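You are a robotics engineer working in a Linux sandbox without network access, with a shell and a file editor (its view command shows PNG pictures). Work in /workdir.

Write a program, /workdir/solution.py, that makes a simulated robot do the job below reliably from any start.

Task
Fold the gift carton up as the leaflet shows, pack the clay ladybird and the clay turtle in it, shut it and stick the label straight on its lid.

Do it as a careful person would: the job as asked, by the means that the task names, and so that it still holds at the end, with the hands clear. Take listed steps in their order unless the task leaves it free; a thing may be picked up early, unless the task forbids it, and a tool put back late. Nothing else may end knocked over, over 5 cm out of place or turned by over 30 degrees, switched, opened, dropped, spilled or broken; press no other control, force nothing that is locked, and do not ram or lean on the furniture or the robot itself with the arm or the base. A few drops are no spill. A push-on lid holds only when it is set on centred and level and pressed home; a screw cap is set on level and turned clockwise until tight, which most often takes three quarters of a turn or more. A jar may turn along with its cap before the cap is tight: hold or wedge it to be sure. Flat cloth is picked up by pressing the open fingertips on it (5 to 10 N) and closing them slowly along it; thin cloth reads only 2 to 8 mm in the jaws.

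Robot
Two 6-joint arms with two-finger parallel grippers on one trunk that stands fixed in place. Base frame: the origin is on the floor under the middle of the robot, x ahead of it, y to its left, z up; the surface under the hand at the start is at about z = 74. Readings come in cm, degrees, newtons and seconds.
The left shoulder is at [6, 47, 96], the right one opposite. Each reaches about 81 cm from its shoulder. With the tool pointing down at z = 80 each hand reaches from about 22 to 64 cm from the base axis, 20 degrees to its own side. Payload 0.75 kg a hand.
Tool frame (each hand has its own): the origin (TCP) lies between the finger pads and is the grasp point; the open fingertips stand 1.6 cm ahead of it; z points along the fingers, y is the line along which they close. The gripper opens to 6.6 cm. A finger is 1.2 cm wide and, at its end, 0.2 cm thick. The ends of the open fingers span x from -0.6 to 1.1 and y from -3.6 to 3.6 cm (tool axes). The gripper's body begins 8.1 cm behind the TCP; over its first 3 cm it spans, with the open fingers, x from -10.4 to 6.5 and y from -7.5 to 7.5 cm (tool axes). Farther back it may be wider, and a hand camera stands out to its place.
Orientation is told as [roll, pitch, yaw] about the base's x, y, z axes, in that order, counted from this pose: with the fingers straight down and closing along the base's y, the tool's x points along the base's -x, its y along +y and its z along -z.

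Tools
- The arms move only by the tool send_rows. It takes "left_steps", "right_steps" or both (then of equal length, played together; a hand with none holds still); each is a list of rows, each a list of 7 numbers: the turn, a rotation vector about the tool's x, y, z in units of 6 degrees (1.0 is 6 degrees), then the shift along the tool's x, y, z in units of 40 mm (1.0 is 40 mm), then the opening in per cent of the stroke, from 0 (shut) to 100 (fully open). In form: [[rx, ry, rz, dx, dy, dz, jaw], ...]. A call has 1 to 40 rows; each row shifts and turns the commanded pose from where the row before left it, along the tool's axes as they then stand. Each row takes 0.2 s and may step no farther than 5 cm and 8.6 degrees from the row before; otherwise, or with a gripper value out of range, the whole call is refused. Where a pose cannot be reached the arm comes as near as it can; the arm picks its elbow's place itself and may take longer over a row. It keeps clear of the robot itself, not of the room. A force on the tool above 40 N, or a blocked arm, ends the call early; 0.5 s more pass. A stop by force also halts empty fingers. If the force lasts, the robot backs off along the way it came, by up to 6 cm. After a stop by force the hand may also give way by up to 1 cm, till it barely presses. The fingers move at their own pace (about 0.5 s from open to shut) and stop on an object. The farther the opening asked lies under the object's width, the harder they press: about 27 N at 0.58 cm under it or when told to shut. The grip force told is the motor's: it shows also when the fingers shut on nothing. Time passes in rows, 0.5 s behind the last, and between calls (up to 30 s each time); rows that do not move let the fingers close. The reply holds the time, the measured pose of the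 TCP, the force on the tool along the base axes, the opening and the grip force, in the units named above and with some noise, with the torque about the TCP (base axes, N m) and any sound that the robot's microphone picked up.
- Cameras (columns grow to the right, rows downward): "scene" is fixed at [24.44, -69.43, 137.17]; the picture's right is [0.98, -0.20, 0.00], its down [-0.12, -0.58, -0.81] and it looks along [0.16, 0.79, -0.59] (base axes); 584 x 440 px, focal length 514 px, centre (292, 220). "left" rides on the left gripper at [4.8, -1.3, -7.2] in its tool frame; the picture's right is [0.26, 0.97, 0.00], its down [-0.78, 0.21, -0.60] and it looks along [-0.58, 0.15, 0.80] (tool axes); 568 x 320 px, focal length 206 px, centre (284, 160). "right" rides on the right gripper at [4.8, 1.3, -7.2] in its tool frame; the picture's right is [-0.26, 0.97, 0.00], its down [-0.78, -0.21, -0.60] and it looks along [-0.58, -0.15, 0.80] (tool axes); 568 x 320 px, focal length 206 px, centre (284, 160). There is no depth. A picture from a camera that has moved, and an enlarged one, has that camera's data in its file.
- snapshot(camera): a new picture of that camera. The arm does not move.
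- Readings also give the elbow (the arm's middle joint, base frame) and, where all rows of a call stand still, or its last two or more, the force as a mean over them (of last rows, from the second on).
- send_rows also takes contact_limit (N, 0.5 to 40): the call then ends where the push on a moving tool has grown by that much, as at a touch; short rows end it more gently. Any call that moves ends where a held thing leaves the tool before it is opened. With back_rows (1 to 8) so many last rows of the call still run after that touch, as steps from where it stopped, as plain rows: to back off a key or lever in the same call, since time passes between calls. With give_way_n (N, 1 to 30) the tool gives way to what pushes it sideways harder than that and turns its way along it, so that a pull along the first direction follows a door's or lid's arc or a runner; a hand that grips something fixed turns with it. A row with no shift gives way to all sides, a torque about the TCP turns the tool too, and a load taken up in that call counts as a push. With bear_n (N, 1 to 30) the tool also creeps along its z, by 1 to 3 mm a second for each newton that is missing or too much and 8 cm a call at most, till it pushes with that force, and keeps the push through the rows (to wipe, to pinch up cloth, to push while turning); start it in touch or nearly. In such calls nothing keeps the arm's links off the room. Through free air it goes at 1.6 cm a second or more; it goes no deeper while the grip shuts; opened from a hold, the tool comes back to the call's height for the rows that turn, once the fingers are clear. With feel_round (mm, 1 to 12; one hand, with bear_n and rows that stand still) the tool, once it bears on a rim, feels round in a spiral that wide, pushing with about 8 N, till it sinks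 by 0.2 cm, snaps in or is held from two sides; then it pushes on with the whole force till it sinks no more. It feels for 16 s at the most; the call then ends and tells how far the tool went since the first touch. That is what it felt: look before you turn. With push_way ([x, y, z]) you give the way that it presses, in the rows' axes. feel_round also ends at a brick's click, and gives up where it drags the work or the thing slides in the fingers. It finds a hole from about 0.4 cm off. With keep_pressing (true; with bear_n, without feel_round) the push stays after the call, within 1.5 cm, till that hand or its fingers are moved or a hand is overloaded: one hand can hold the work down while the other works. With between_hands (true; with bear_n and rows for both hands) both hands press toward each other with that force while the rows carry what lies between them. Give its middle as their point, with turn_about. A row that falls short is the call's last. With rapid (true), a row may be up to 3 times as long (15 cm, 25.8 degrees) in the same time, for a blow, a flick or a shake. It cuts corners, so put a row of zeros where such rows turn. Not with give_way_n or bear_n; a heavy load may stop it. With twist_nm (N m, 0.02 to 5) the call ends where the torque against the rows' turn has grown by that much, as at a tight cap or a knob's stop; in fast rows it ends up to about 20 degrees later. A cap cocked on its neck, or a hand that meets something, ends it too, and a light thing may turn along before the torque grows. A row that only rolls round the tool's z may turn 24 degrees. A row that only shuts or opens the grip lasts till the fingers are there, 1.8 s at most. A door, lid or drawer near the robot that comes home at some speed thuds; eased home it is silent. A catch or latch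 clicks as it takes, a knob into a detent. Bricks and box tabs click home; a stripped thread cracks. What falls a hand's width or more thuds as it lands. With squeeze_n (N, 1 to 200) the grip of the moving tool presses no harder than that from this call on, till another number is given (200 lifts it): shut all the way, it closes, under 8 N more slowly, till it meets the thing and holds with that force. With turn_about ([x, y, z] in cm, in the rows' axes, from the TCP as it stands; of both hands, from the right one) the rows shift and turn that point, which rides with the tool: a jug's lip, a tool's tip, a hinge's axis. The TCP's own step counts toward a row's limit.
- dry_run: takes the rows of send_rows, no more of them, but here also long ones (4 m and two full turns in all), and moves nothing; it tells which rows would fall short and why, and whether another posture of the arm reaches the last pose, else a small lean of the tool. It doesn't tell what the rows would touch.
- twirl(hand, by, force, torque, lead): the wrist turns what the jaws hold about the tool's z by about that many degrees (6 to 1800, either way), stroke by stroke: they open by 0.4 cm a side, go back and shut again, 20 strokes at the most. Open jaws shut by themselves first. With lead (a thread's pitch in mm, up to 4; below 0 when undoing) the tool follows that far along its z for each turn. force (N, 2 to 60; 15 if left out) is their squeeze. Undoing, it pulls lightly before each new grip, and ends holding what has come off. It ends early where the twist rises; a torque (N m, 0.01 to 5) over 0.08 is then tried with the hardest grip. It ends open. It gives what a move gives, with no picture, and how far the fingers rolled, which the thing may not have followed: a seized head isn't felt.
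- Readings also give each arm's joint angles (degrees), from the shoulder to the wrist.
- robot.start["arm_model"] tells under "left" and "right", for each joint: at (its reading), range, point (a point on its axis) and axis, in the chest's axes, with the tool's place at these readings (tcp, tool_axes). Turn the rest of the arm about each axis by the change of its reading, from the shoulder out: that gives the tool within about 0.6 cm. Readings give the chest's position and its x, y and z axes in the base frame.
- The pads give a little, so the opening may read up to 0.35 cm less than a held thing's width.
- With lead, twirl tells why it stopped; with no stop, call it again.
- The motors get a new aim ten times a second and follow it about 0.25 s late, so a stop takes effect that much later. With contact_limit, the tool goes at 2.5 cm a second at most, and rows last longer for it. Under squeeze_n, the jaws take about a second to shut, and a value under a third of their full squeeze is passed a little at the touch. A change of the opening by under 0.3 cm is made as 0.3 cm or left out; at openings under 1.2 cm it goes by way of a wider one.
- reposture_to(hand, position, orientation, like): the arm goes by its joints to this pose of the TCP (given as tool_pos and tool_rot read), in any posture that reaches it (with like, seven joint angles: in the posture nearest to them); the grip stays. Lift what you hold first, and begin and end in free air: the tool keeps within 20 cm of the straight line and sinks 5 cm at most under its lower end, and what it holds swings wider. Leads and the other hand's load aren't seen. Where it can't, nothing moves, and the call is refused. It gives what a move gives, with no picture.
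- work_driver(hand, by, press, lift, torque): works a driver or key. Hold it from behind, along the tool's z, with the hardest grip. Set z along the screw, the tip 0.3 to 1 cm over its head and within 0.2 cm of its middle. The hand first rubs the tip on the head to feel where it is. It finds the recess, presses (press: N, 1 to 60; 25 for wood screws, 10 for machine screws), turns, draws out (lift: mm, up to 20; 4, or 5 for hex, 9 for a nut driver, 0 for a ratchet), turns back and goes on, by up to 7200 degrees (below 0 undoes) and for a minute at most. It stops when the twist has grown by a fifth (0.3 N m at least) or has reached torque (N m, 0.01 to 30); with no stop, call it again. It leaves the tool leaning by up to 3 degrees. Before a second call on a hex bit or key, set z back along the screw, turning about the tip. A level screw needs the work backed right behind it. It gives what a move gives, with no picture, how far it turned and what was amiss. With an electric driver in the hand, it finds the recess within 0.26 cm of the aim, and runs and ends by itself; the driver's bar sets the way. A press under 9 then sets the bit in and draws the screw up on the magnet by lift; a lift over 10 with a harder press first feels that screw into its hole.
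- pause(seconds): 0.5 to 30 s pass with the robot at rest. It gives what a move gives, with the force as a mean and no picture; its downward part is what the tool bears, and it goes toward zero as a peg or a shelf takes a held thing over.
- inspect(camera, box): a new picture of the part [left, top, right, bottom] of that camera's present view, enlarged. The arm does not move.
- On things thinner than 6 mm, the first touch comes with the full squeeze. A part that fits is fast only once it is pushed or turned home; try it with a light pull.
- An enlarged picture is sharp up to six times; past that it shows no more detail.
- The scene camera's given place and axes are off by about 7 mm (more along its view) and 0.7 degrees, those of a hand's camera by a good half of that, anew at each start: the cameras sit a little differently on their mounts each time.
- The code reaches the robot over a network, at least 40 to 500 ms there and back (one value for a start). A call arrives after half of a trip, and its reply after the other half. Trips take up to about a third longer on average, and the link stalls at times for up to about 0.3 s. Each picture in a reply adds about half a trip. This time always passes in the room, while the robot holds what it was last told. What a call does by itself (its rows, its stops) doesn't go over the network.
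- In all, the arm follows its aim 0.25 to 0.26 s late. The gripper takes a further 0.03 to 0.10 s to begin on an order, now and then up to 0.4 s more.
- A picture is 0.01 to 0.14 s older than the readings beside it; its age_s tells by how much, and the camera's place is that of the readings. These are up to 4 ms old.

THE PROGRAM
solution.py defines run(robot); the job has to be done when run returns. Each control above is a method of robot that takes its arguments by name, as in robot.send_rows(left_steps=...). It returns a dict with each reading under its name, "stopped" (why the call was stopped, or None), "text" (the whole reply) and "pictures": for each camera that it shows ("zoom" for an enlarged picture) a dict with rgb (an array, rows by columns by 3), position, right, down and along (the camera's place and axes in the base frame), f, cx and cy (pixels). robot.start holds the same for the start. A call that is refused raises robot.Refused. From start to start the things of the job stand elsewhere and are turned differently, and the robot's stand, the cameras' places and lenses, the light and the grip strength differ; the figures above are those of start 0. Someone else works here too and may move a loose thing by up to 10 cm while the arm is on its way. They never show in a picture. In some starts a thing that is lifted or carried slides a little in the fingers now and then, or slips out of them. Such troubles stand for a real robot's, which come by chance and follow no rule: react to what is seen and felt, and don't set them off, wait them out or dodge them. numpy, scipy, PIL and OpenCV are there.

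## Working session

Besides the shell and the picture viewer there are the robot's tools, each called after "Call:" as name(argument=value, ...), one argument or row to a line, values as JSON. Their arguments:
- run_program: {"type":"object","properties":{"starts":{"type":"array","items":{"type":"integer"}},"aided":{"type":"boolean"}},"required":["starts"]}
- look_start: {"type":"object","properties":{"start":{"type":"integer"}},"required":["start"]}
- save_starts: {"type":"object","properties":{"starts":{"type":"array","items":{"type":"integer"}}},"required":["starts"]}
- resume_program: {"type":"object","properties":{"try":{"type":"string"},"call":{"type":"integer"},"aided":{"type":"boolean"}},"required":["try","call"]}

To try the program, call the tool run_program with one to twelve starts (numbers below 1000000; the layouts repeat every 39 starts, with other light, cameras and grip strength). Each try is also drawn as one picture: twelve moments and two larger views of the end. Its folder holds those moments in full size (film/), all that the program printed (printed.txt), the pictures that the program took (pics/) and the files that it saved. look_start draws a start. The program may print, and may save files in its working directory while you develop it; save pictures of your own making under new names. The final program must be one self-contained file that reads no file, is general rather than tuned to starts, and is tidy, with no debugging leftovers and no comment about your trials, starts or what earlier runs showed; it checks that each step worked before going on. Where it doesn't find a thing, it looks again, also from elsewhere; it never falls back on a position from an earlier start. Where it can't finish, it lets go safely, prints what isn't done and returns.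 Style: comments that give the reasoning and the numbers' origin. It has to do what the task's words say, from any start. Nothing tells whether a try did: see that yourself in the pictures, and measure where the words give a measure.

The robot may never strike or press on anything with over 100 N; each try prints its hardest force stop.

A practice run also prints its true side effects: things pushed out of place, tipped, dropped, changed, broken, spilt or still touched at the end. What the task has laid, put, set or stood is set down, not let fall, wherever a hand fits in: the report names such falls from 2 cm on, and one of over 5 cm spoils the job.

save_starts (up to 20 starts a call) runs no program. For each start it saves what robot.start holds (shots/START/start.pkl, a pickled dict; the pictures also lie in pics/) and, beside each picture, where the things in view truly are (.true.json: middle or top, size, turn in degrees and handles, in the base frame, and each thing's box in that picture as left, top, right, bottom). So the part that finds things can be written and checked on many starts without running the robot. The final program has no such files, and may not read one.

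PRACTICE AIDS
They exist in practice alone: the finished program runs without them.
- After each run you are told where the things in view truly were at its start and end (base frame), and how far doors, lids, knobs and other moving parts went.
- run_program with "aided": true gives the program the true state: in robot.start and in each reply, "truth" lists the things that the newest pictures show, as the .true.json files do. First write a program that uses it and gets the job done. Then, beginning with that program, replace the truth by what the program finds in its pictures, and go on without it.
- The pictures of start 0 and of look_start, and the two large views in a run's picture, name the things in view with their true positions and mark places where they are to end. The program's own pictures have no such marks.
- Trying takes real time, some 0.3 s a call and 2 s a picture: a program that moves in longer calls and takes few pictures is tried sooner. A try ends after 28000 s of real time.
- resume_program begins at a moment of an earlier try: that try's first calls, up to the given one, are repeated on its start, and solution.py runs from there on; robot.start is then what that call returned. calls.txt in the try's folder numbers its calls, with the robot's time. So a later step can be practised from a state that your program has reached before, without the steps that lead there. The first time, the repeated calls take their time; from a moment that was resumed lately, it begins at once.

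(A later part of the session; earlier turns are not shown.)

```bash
    return carton.frame.pose(vec(-0.5, 7.97 * SIDE[hand], 1.7) + (1.7 - z) * R[:, 2], R, gap, -push * UP)


def roll_side(bench, hand):
    """One finger pushes the flap up and rolls it over the ears, the other backs the wall; they end in a pinch."""
    hands, carton, s = bench.hands, bench.carton, SIDE[hand]

    def at(angle, curl, r, gap, lean, off=-0.25):
        return finger(carton.frame, flap(carton, hand, angle, curl).spot(hand + " inner", -0.8, s * r, off),
                      steep(hand, lean), gap, (0, -s, 0))

    def pinch(gap, z, lean):
        return finger(carton.frame, (-0.5, s * 8.55, z), steep(hand, lean), gap, (0, s, 0))

    if carton.angles[hand + " rim"] < 20:
        way = [at(47, 0, 23, 0, 18, -2), at(47, 0, 20, 0, 18, -2.5), at(50, 10, 19.3, 0, 18, -1.2),
               at(70, 14, 19, 0, 18, -0.5), at(92, 20, 19, 0, 18), at(92, 45, 19, 2, 18), at(90, 70, 19, 5, 15)]
    else:  # a flap that has sprung open is still curled
        way = [at(58, 109, 17, STROKE, 15).shifted(7 * UP), at(58, 109, 17, STROKE, 15), at(75, 100, 18.3, STROKE, 14)]
    hands.swing({hand: way[0]})
    hands.move({hand: way[1:] + [at(90, 90, 19.2, 6.3, 12)]}, speed=5)
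    bench.fold({hand + " outer": 50, hand + " rim": 40, hand + " inner": 70})
    hands.move({hand: [at(90, 110, 19.2, 5.8, 10), at(90, 130, 19.2, 5, 8), pinch(3.2, 2, 4), pinch(2.4, 1.1, 2),
                       pinch(1.5, 1.2, 5)]}, speed=4)
    require(0.6 < hands.jaws(hand, 0) < 1.4, f"the {hand} side did not roll over")


def side_is_latched(bench, hand):
    bench.done.add(hand + " side")
    bench.fold(dict.fromkeys(WALLS + [f"{hand} {part}" for part in ("outer", "rim", "inner", "front ear", "back ear")], 90))


def press_rim(bench, hand):
    def on(z, push=0.0):
        s = SIDE[hand]
        return bench.carton.frame.pose((-1.5, 7.8 * s, z), rot_y(-13) @ aim(-90 * s, 4, -40 * s), 0, -push * UP)

    bench.hands.move({hand: on(8.5)})
    bench.hands.settle(hand, within=0.15)
    bench.hands.move({hand: [on(6.4), on(6.3, 20), on(6.3, 20), on(6.3, 20), on(6.4), on(9)]}, speed=3)


def latch_side(bench, hand, clicks):
    """The eased jaws draw the inner wall down till its tab catches; a press on the rim clicks it home."""
    hands, carton = bench.hands, bench.carton
    hands.move({hand: side_clamp(carton, hand, z=1.5)})
    hands.jaws(hand, 0, squeeze=3)
    hands.move({hand: side_clamp(carton, hand, z=0.6)}, speed=2)
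    hands.jaws(hand, 2)
    hands.move({hand: side_clamp(carton, hand, 2, z=8.6)})
    for _ in range(2):
        press_rim(bench, hand)
        if hands.clicks > clicks:
            side_is_latched(bench, hand)
            return True
    return False


def pinch_right_side(bench):
    """Rolls the right side over, and leaves the right hand pinching it with both walls upright."""
    hands, carton = bench.hands, bench.carton
    flat = carton.angles["right outer"] < 25
    hands.swing({"left": ear_grip(carton, "back", STROKE, 7)}, hold=1)
    bench.glance("left")
    bench.take_hold("left", partial(ear_grip, carton, "back"))
    tipped = carton.moved(*carton.frame.numbers[:3], 16).folded({"left back ear": 92, "back": 70})
    carton = bench.fold({"left back ear": 92, "back": 91})
    held = [ear_grip(carton, "back"), ear_grip(carton, "back", push=12)]
    if flat:
        # Tipping the carton back lifts the flap's front edge, and a finger goes under it.
        hands.swing({"right": under_flap(carton, "right", 0, 0, 52, 22.5, 6)})
        hands.move({"left": ear_grip(tipped, "back"), "right": under_flap(carton, "right", 0, 0, 52, 22.5, 0.5)}, speed=4)
        hands.move({"right": under_flap(carton, "right", 0, 0, 52, 19, 0.5)}, speed=4)
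        hands.move({"left": held, "right": under_flap(carton, "right", 10, 10, 52, 18.8, -1)}, speed=4)
        raise_flap(bench, "right")
    else:
        hands.move({"left": held}, speed=4)
    roll_side(bench, "right")
    hands.move({"right": side_clamp(carton, "right", push=6)})
    hands.move({"left": [held[0], ear_grip(carton, "back", 3), ear_grip(carton, "back", 3, 5)]})
    # In an eased pinch the front ear can slide while the back ear, which only its crease pulls at, stays.
    bench.take_hold("left", partial(ear_grip, carton, "front"))
    hands.move({"right": side_clamp(carton, "right")})
    hands.jaws("right", 0, squeeze=7)
    carton = bench.fold({"left front ear": 94, "front": 91})
    hands.move({"left": [ear_grip(carton, "front"), ear_grip(carton, "front", push=12)]}, speed=3)
    hands.jaws("right", 0)
    hands.move({"right": side_clamp(carton, "right", push=6),
                "left": [ear_grip(carton, "front"), ear_grip(carton, "front", 3), ear_grip(carton, "front", 3, 6)]})


def close_left_side(bench):
    """While the right hand holds the carton by its right side."""
    hands, carton = bench.hands, bench.carton
    if carton.angles["left outer"] < 25:
        lifted = carton.moved(*carton.frame.numbers[:3], 0, 4.5)
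        hands.swing({"left": under_flap(carton, "left", 0, 0, 52, 23, 7)})
        hands.move({"right": side_clamp(lifted, "right", lean=4), "left": under_flap(carton, "left", 0, 0, 52, 23, 2.2)}, speed=5)
        hands.move({"left": under_flap(carton, "left", 0, 0, 52, 19, 2.2)}, speed=4)
        hands.move({"right": [side_clamp(carton, "right"), side_clamp(carton, "right", push=10)],
                    "left": under_flap(carton, "left", 15, 10, 52, 18.8, -1)}, speed=4)
        require(hands.pose("right").gap > 0.5, "the carton slipped out")
        raise_flap(bench, "left")
    for _ in range(2):
        clicks = hands.clicks
        roll_side(bench, "left")
        if latch_side(bench, "left", clicks):
            return
    raise Upset("the left side's tab did not click home")


def fold_sides(bench):
    hands = bench.hands
    is_open = {hand: hand + " side" not in bench.done for hand in HANDS}
    carton = bench.survey(WALLS * all(is_open.values()) + [hand + " outer" for hand in HANDS if is_open[hand]])
    clicks = hands.clicks
    if all(is_open.values()):
        pinch_right_side(bench)
    elif any(is_open.values()):
        holder = "left" if is_open["right"] else "right"
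        hands.swing({holder: side_clamp(carton, holder, 3, 11)})
        bench.take_hold(holder, lambda gap, out: side_clamp(carton, holder, gap, 1.7 + 1.3 * out), 0.5)
        hands.move({holder: side_clamp(carton, holder, push=10)})
        if is_open["right"]:
            roll_side(bench, "right")
    if hands.clicks > clicks:
        side_is_latched(bench, "right")
    if is_open["left"]:
        close_left_side(bench)
    if is_open["right"]:
        # Of all clicks since the start of this step, one is the left side's if that was open.
        require(latch_side(bench, "right", clicks + is_open["left"]), "the right side's tab did not click home")
    if all(is_open.values()):
        press_rim(bench, "left")  # the side that latched first goes all the way down only now
    bench.back_off()
    outers = [hand + " outer" for hand in HANDS]
    if min(bench.survey(outers + ["lid"]).angles[outer] for outer in outers) < 72:
        raise Failed("a side wall came open again")
    bench.fold(dict.fromkeys(outers, 90))
E
cat > lid.py <<'E'


# ---------------------------------------------------------------------------------------------
# Step 6: the lid's tuck flap and wings
# ---------------------------------------------------------------------------------------------

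def anchor_grip(carton, hand, gap=0.0, out=0.0, push=0.0):
    """On a double wall, leaning far towards the robot to leave the lid to the other hand."""
    back = vec(-sin(44), 0, cos(44))
    return carton.frame.pose(vec(0.6, 7.97 * SIDE[hand], 4.1) + out * back, tool(back, (-1, 0, 0)), gap, -push * UP)


def anchor(bench, hand):
    grip = partial(anchor_grip, bench.survey(["lid"]), hand)
    bench.hands.swing({hand: grip(STROKE, 6).shifted(vec(0, 7 * SIDE[hand], 2))}, hold=1)
    bench.glance(hand)
    bench.take_hold(hand, grip, 0.5)
    bench.hands.move({hand: grip(push=12)})


def weigh_anchor(bench, hand):
    grip = partial(anchor_grip, bench.carton, hand)
    bench.hands.move({hand: [grip(), grip(2.5), grip(2.5, 5), grip(2.5, 6).shifted(vec(0, 9 * SIDE[hand], 2))]})


def bend_tuck(bench):
    """Only half way: the flap's spring against the front wall is all that will keep the lid shut."""
    hands, carton = bench.hands, bench.carton

    def held(angle, gap=0.0, out=0.0):
        bent = carton.folded({"tuck": angle})
        up = bent.place("tuck")[0][:, 0]
        back = cos(10) * vec(0, 1, 0) + sin(10) * up
        return carton.frame.pose(bent.spot("tuck", 24.3, 4.8) + out * back, tool(back, up), gap)

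    hands.swing({"left": held(0, 6, 9)})
    hands.settle("left")
    hands.move({"left": held(0, 6)})
    require(hands.jaws("left", 0) > ONE_CARD, "the jaws missed the tuck flap")
    hands.move({"left": [held(angle) for angle in (20, 40, 60, 80, 95, 106)]}, speed=5)
    hands.move({"left": [held(90), held(70), held(52), held(52, 3), held(52, 3, 10)]}, speed=6)
    bench.fold({"tuck": 52})


def bend_wing(bench, hand):
    """The lid's hinge is no stiffer than the wing's crease: so first in a grip, then swept and pinched like an ear."""
    hands, carton = bench.hands, bench.carton
    s, wing = SIDE[hand], hand + " wing"

    def held(angle, gap=0.0, out=0.0):
        R = aim(-s * (90 - angle), 52)
        return carton.frame.pose(carton.folded({wing: angle}).spot(wing, 16.2, s * 10.4) - out * R[:, 2], R, gap)

    def at(angle, gap=0.0, off=-0.2, out=0.0):
        point = carton.folded({wing: angle}).spot(wing, 15.8, s * 10.5, off) + vec(0, s * out, 0)
        return finger(carton.frame, point, aim(-90 * s, 60), gap, (-1, 0, 0))

    def pinch(gap, y):
        return finger(carton.frame, carton.spot("lid", 15.8, s * y, -0.15), aim(-90 * s, 60), gap, (1, 0, 0))

    hands.swing({hand: held(0, 5, 6)}, cocked=[hand])
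    hands.settle(hand)
    if carton.angles[wing] < 25:
        hands.move({hand: held(0, 5)})
        require(hands.jaws(hand, 0) > ONE_CARD, f"the jaws missed the {wing}")
        hands.move({hand: [held(angle) for angle in (20, 40, 60, 75, 92)]}, speed=5)
        hands.move({hand: [held(70), held(48), held(48, 2.5), held(48, 2.5, 4.5)]})
        bench.fold({wing: 48})
    hands.move({hand: [at(20, out=4), at(20), at(55, 1, 0), at(70, 3), at(90, 5.5), at(110, 5.5), at(130, 5)]}, speed=5)
    hands.move({hand: [pinch(2.8, 4.6), pinch(0.9, 4.2)]}, speed=3, hold=2)
    hands.call("pause", seconds=3)
    hands.move({hand: [at(130, 5), at(100, 5.5, -0.4), at(95, 5.5, -0.4, 8)]}, speed=6)
    bench.fold({wing: 98})


def bend_flaps(bench, hand):
    other, wing = OTHER[hand], hand + " wing"
    anchor(bench, other)
    if hand == "left" and bench.carton.angles["tuck"] < 25:
        bend_tuck(bench)
    if bench.carton.angles[wing] < 70:
        bend_wing(bench, hand)
    if hand == "right":
        # The last chance to move the box by a wall, to where the lid is shut and the label goes on.
        there = Carton(label_place(bench), bench.carton.angles)
        bench.hands.move({"right": bench.hands.goal("right").shifted(vec(0, -4, 6))})
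        bench.hands.move({"left": [anchor_grip(bench.carton, "left"), anchor_grip(there, "left")]}, speed=4)
        bench.carton = there
    weigh_anchor(bench, other)
    angles = bench.survey(["lid", "tuck", wing]).angles
    require(angles["tuck"] >= 25 and angles[wing] >= 70, "a flap of the lid is not bent")
    bench.fold({wing: 98})


# ---------------------------------------------------------------------------------------------
# Step 7: shutting the lid
# ---------------------------------------------------------------------------------------------

def shut_lid(bench):
    """The open jaws straddle the fold between lid and tuck flap and take it down, which steers the flap's edge in
    behind the front wall. It gets past that wall from 106 degrees on, and the soft arm gives about 4."""
    hands, carton = bench.hands, bench.survey(["lid", "tuck"])
    frame = carton.frame

    def on_tuck(lid, tuck, off=0.0, gap=4.0):
        point = carton.folded({"lid": lid, "tuck": tuck}).spot("tuck", 23.5, 0, -0.15 - off)
        return finger(frame, point, rot_y(25) @ aim(-90, 35), gap, (-1, 0, 0))

    def straddle(lid, tuck, down_tuck, down_lid):
        bent = carton.folded({"lid": lid, "tuck": tuck})
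        front, rear = bent.spot("tuck", 20.3 + down_tuck, 0, -0.15), bent.spot("lid", 20.3 - down_lid, 0, -0.15)
        span = rear - front
        R = rot_y(-atan2(span[2], span[0])) @ aim(-90, np.interp(lid, (0, 60), (35, 18)))
        return frame.pose((front + rear) / 2, R, np.linalg.norm(span), -4 * UP)

    def on_lid(lid, push=0.0, off=0.0):
        point = carton.folded({"lid": lid, "tuck": 180 - lid}).spot("lid", 15.5, 0, -0.2 - off)
        return finger(frame, point, rot_y(np.interp(lid, (72, 90), (-12, 0))) @ aim(-90, 15), STROKE, (1, 0, 0), -push * UP)

    hands.swing({"left": on_tuck(0, 52, 4).shifted(vec(0, 12, 0))})
    hands.move({"left": on_tuck(0, 52, 4)})
    hands.settle("left")
    hands.move({"left": [on_tuck(0, 52), on_tuck(5, 70), on_tuck(15, 82, gap=5.2)]}, speed=3)
    for way in ([(25, 94, 3.2, 4.8)], [(33, 102, 3.2, 5.3), (42, 110, 3.2, 5.6)], [(50, 119, 3.2, 5.8)],
                [(62, 119, 3.1, 5.8)], [(71, 112, 2.9, 5.5), (77, 105, 2.2, 5.5)]):
        hands.move({"left": [straddle(*numbers) for numbers in way]}, speed=3)
    hands.move({"left": on_lid(78)}, speed=4)
    hands.move({"left": [on_lid(90), on_lid(90, 16)]}, speed=3, hold=3)
    hands.move({"left": [on_lid(90), on_lid(90, off=8)]}, speed=4)
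    bench.fold({"lid": 91, "tuck": 89})
    require(bench.survey(["lid"]).angles["lid"] > 84, "the lid did not stay shut")
    bench.fold({"lid": 91.5})


# ---------------------------------------------------------------------------------------------
# Step 8: the label
# ---------------------------------------------------------------------------------------------

FEEDER_TOP = 7.5
LID_TOP = 6.0
LABEL_ON_LID = vec(0, -2.0, LID_TOP)  # as the leaflet's view from above has it: upright, 2 cm right of the middle
PINCH_BEHIND = 2.4  # the label is pinched this far behind its middle, where it overhangs the feeder


def label_place(bench):
    """Far enough out, and turned to the right arm, for the hand that brings the label to clear the stand."""
    return Frame(39, np.clip(bench.place.y, 5, 12.5), 10)


def label_tool(pitch):
    """Jaws above and below a label that slopes down so much; the hand comes from 40 degrees to the right."""
    return rot_y(pitch) @ tool((-cos(40), -sin(40), 0), (-sin(40), cos(40), 0))


def seek_label(bench):
    """The label's place on its feeder, from close above."""
    top = Frame(42, -25, 0, lift=FEEDER_TOP)

    def found_in(camera):
        found = find_label(camera, top, (22, 32))
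        return None if found is None else Frame(*top.point((*found[:2], 0))[:2], found[2], lift=FEEDER_TOP)

    for x, y in ((43, -27), (43, -40), (43, -15), (52, -30), (33, -30)):
        clue = found_in(bench.view_of("right", vec(x, y, BOARD + FEEDER_TOP), 28))
        label = clue and found_in(bench.view_of("right", clue.origin, 19))
        if label:
            return label
    raise Failed("the label was not found on its feeder")


def peel_label(bench):
    hands, label = bench.hands, seek_label(bench)

    def pinch(pitch, x=-PINCH_BEHIND, z=0.0, gap=0.0):
        return label.pose((x, 0, z), label_tool(pitch), gap)

    hands.swing({"right": pinch(30, -6, 6, 3)}, cocked=["right"])
    hands.move({"right": pinch(20, -5.5, 0.3, 3)})
    hands.settle("right")
    hands.move({"right": [pinch(20, z=0.2, gap=3), pinch(20, gap=1)]}, speed=3)
    hands.jaws("right", 0)
    # Up in an arc round the far end, which peels the glue instead of shearing it.
    arm = LABEL[0, 0] + PINCH_BEHIND
    hands.move({"right": [pinch(max(angle, 20), LABEL[0, 0] - arm * cos(angle), arm * sin(angle)) for angle in (10, 25, 40)]
                + [pinch(35, -1, 7)]}, speed=2.5)


def stick_label(bench):
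    hands = bench.hands
    frame = bench.survey().frame
    if np.any(abs(frame.numbers - label_place(bench).numbers)[:3] > (2.5, 4, 9)):
        frame = drag(bench, LID_TOP, label_place(bench)).frame

    def view():
        return frame.pose((3, 0, 19), aim(-100, 15), STROKE)

    def dab(x, y=0.0, up=0.0, push=0.0):
        return frame.pose(LABEL_ON_LID + (x, y, up), aim(-100, 30), 0, -push * UP)

    peel_label(bench)
    hands.swing({"left": view()}, hold=2)
    bench.glance("left")
    slip = np.zeros(3)  # the label's (x, y, yaw) in the jaws, from where it was pinched

    def bring(pitch, x, up, gap=0.0, out=0.0):
        pinched = rot_z(-slip[2]) @ vec(-PINCH_BEHIND - slip[0], -slip[1], 0) + vec(PINCH_BEHIND - out, 0, 0)
        R = rot_y(pitch) @ rot_z(-slip[2]) @ label_tool(0)
        return finger(frame, LABEL_ON_LID + (x, 0, up) + rot_y(pitch) @ pinched, R, gap, -UP)

    hands.move({"right": [bring(30, -1.7, 7).shifted(vec(0, -10, 0)), bring(28, -1.7, 4.3)]})
    hands.settle("right")
    # The free label droops by 5 degrees.
    plane = Frame(frame.x, frame.y, frame.yaw, 28 + 5)
    plane.origin = hands.pose("right").p + plane.R @ vec(PINCH_BEHIND, 0, 0)
    seen = find_label(hands.look("left"), plane, (8, 8))
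    require(seen is not None, "the label is not in the jaws")
    slip[:] = np.where(abs(seen) > (0.3, 0.3, 1.5), seen, 0)
    # Far end first; the left fingertip holds that while the lower finger slides off the glue.
    hands.move({"right": [bring(28, -1.7, 4.3), bring(26, -1.7, 2.5), bring(26, -2.1, 1.2)]}, speed=2)
    hands.move({"left": [dab(2.7, up=2.5), dab(2.7, up=0.2), dab(2.7, push=5)]}, speed=5)
    hands.move({"right": [bring(26, -2.1, 1.2, 1.2), bring(26, -2.1, 1.2, 1.2, 2.5)]}, speed=2)
    hands.move({"right": bring(30, -2.1, 4, 3, 3).shifted(vec(0, -5, 0))})
    for x, y in ((2.5, 0), (0, 0), (-2.5, 0), (-2.9, 1.6), (-2.9, -1.6), (0, -1.6), (0, 1.6), (2.9, 1.6), (2.9, -1.6)):
        hands.move({"left": [hands.goal("left").shifted(1.2 * UP), dab(x, y, 1.2), dab(x, y, 0.1), dab(x, y, push=9)]}, speed=4, hold=3)
    hands.move({"left": [hands.goal("left").shifted(2 * UP), view()]}, hold=2)
    bench.done.add("label")


def check_label(bench):
    bench.back_off()
    carton = bench.survey(["lid"])
    frame = carton.frame
    bench.hands.swing({"left": frame.pose((1, 0, 19), aim(-100, 15), STROKE)}, hold=2)
    lid = Frame(frame.x, frame.y, frame.yaw, -2.5)
    lid.origin = frame.point(LABEL_ON_LID)
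    seen = find_label(bench.hands.look("left"), lid, (10, 10))
    if carton.angles["lid"] < 84 or seen is None or np.any(abs(seen) > (1, 2, 5)):
        raise Failed("the label is not straight on a shut lid")


# ---------------------------------------------------------------------------------------------
# The job
# ---------------------------------------------------------------------------------------------

def take_stock(bench):
    frame = calibrate(bench.hands)
    bench.carton = Carton(frame)
    # 34.5 cm out, the hands fit between carton and stand; within these y both arms reach across it.
    bench.place = Frame(34.5, np.clip(frame.y, 0, 12.5), 0)
    bench.survey()
    for name in ANIMALS:
        seek_animal(bench, name)


STEPS = [
    ("find the things", take_stock),
    ("move the ladybird out of the way", clear_the_way, "ladybird"),
    ("move the turtle out of the way", clear_the_way, "turtle"),
    ("fold up the front and back wall", fold_walls),
    ("fold in the left ears", fold_ears, "left"),
    ("fold in the right ears", fold_ears, "right"),
    ("fold the side walls", fold_sides),
    ("pack the ladybird", pack, "ladybird"),
    ("pack the turtle", pack, "turtle"),
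    ("bend the tuck flap and the left wing", bend_flaps, "left"),
    ("bend the right wing", bend_flaps, "right"),
    ("shut the lid", shut_lid),
    ("stick the label on", stick_label),
    ("see that the label is straight", check_label)]


def run(robot):
    bench = Bench(robot)
    for index, (_, step, *arguments) in enumerate(STEPS):
        try:
            bench.attempt(step, *arguments)
        except Failed as failure:
            bench.back_off()
            print(f"Stopped: {failure}. Not done: {', '.join(text for text, *_ in STEPS[index:])}.")
            return
    print("Done.")
E
python3 - <<'E'
s=open('/workdir/src/core.py').read().replace("import re\n","import re\nfrom functools import partial\n",1); open('/workdir/src/core.py','w').write(s)
s=open('/workdir/src/animals.py').read().replace("    if not in_the_way(bench, seek_animal(bench, name).origin):","    if not in_the_way(bench, bench.animals[name].origin):"); open('/workdir/src/animals.py','w').write(s)
E
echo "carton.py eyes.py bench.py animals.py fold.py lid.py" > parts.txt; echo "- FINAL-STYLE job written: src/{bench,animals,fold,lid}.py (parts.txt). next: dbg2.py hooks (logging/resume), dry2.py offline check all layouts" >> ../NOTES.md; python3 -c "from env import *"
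```

```text
(no output)
```

```bash
cd /workdir; ls src dev; wc -l src/*.py
```

```text
dev:
a1.py
a2.py
a3.py
a4.py
a5.py
build.sh
e1.py
e2.py
e3.py
env.py
fit1.pkl
kin.py
last.sh
lay.pkl
lib.py
m0.png
m1.png
m2.png
m3.png
mont.py
rect.py
tile.py
trk.py
trk2.py
v.png
v1.py
vis.py

src:
animals.py
bench.py
build.sh
carton.py
core.py
core_old.py
dbg.py
dry.py
env.py
eyes.py
fold.py
g.py
geo.py
lab.py
lab050.py
lid.py
parts.txt
see.py
see_old.py
x1.py
x10.py
x11.py
x12.py
x13.py
x14.py
x15.py
x16.py
x17.py
x18.py
x2.py
x3.py
x4.py
x5.py
x5_wedge.py
x6.py
x7.py
x8.py
x9.py
   130 src/animals.py
   139 src/bench.py
    84 src/carton.py
   406 src/core.py
   404 src/core_old.py
    77 src/dbg.py
    57 src/dry.py
     3 src/env.py
   178 src/eyes.py
   340 src/fold.py
   108 src/g.py
    74 src/geo.py
    10 src/lab.py
    21 src/lab050.py
   281 src/lid.py
   278 src/see.py
   263 src/see_old.py
     6 src/x1.py
    40 src/x10.py
    45 src/x11.py
    61 src/x12.py
    57 src/x13.py
    61 src/x14.py
    66 src/x15.py
    92 src/x16.py
   111 src/x17.py
   118 src/x18.py
    29 src/x2.py
    15 src/x3.py
    20 src/x4.py
    16 src/x5.py
    16 src/x5_wedge.py
    17 src/x6.py
    33 src/x7.py
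    46 src/x8.py
    28 src/x9.py
  3730 total
```

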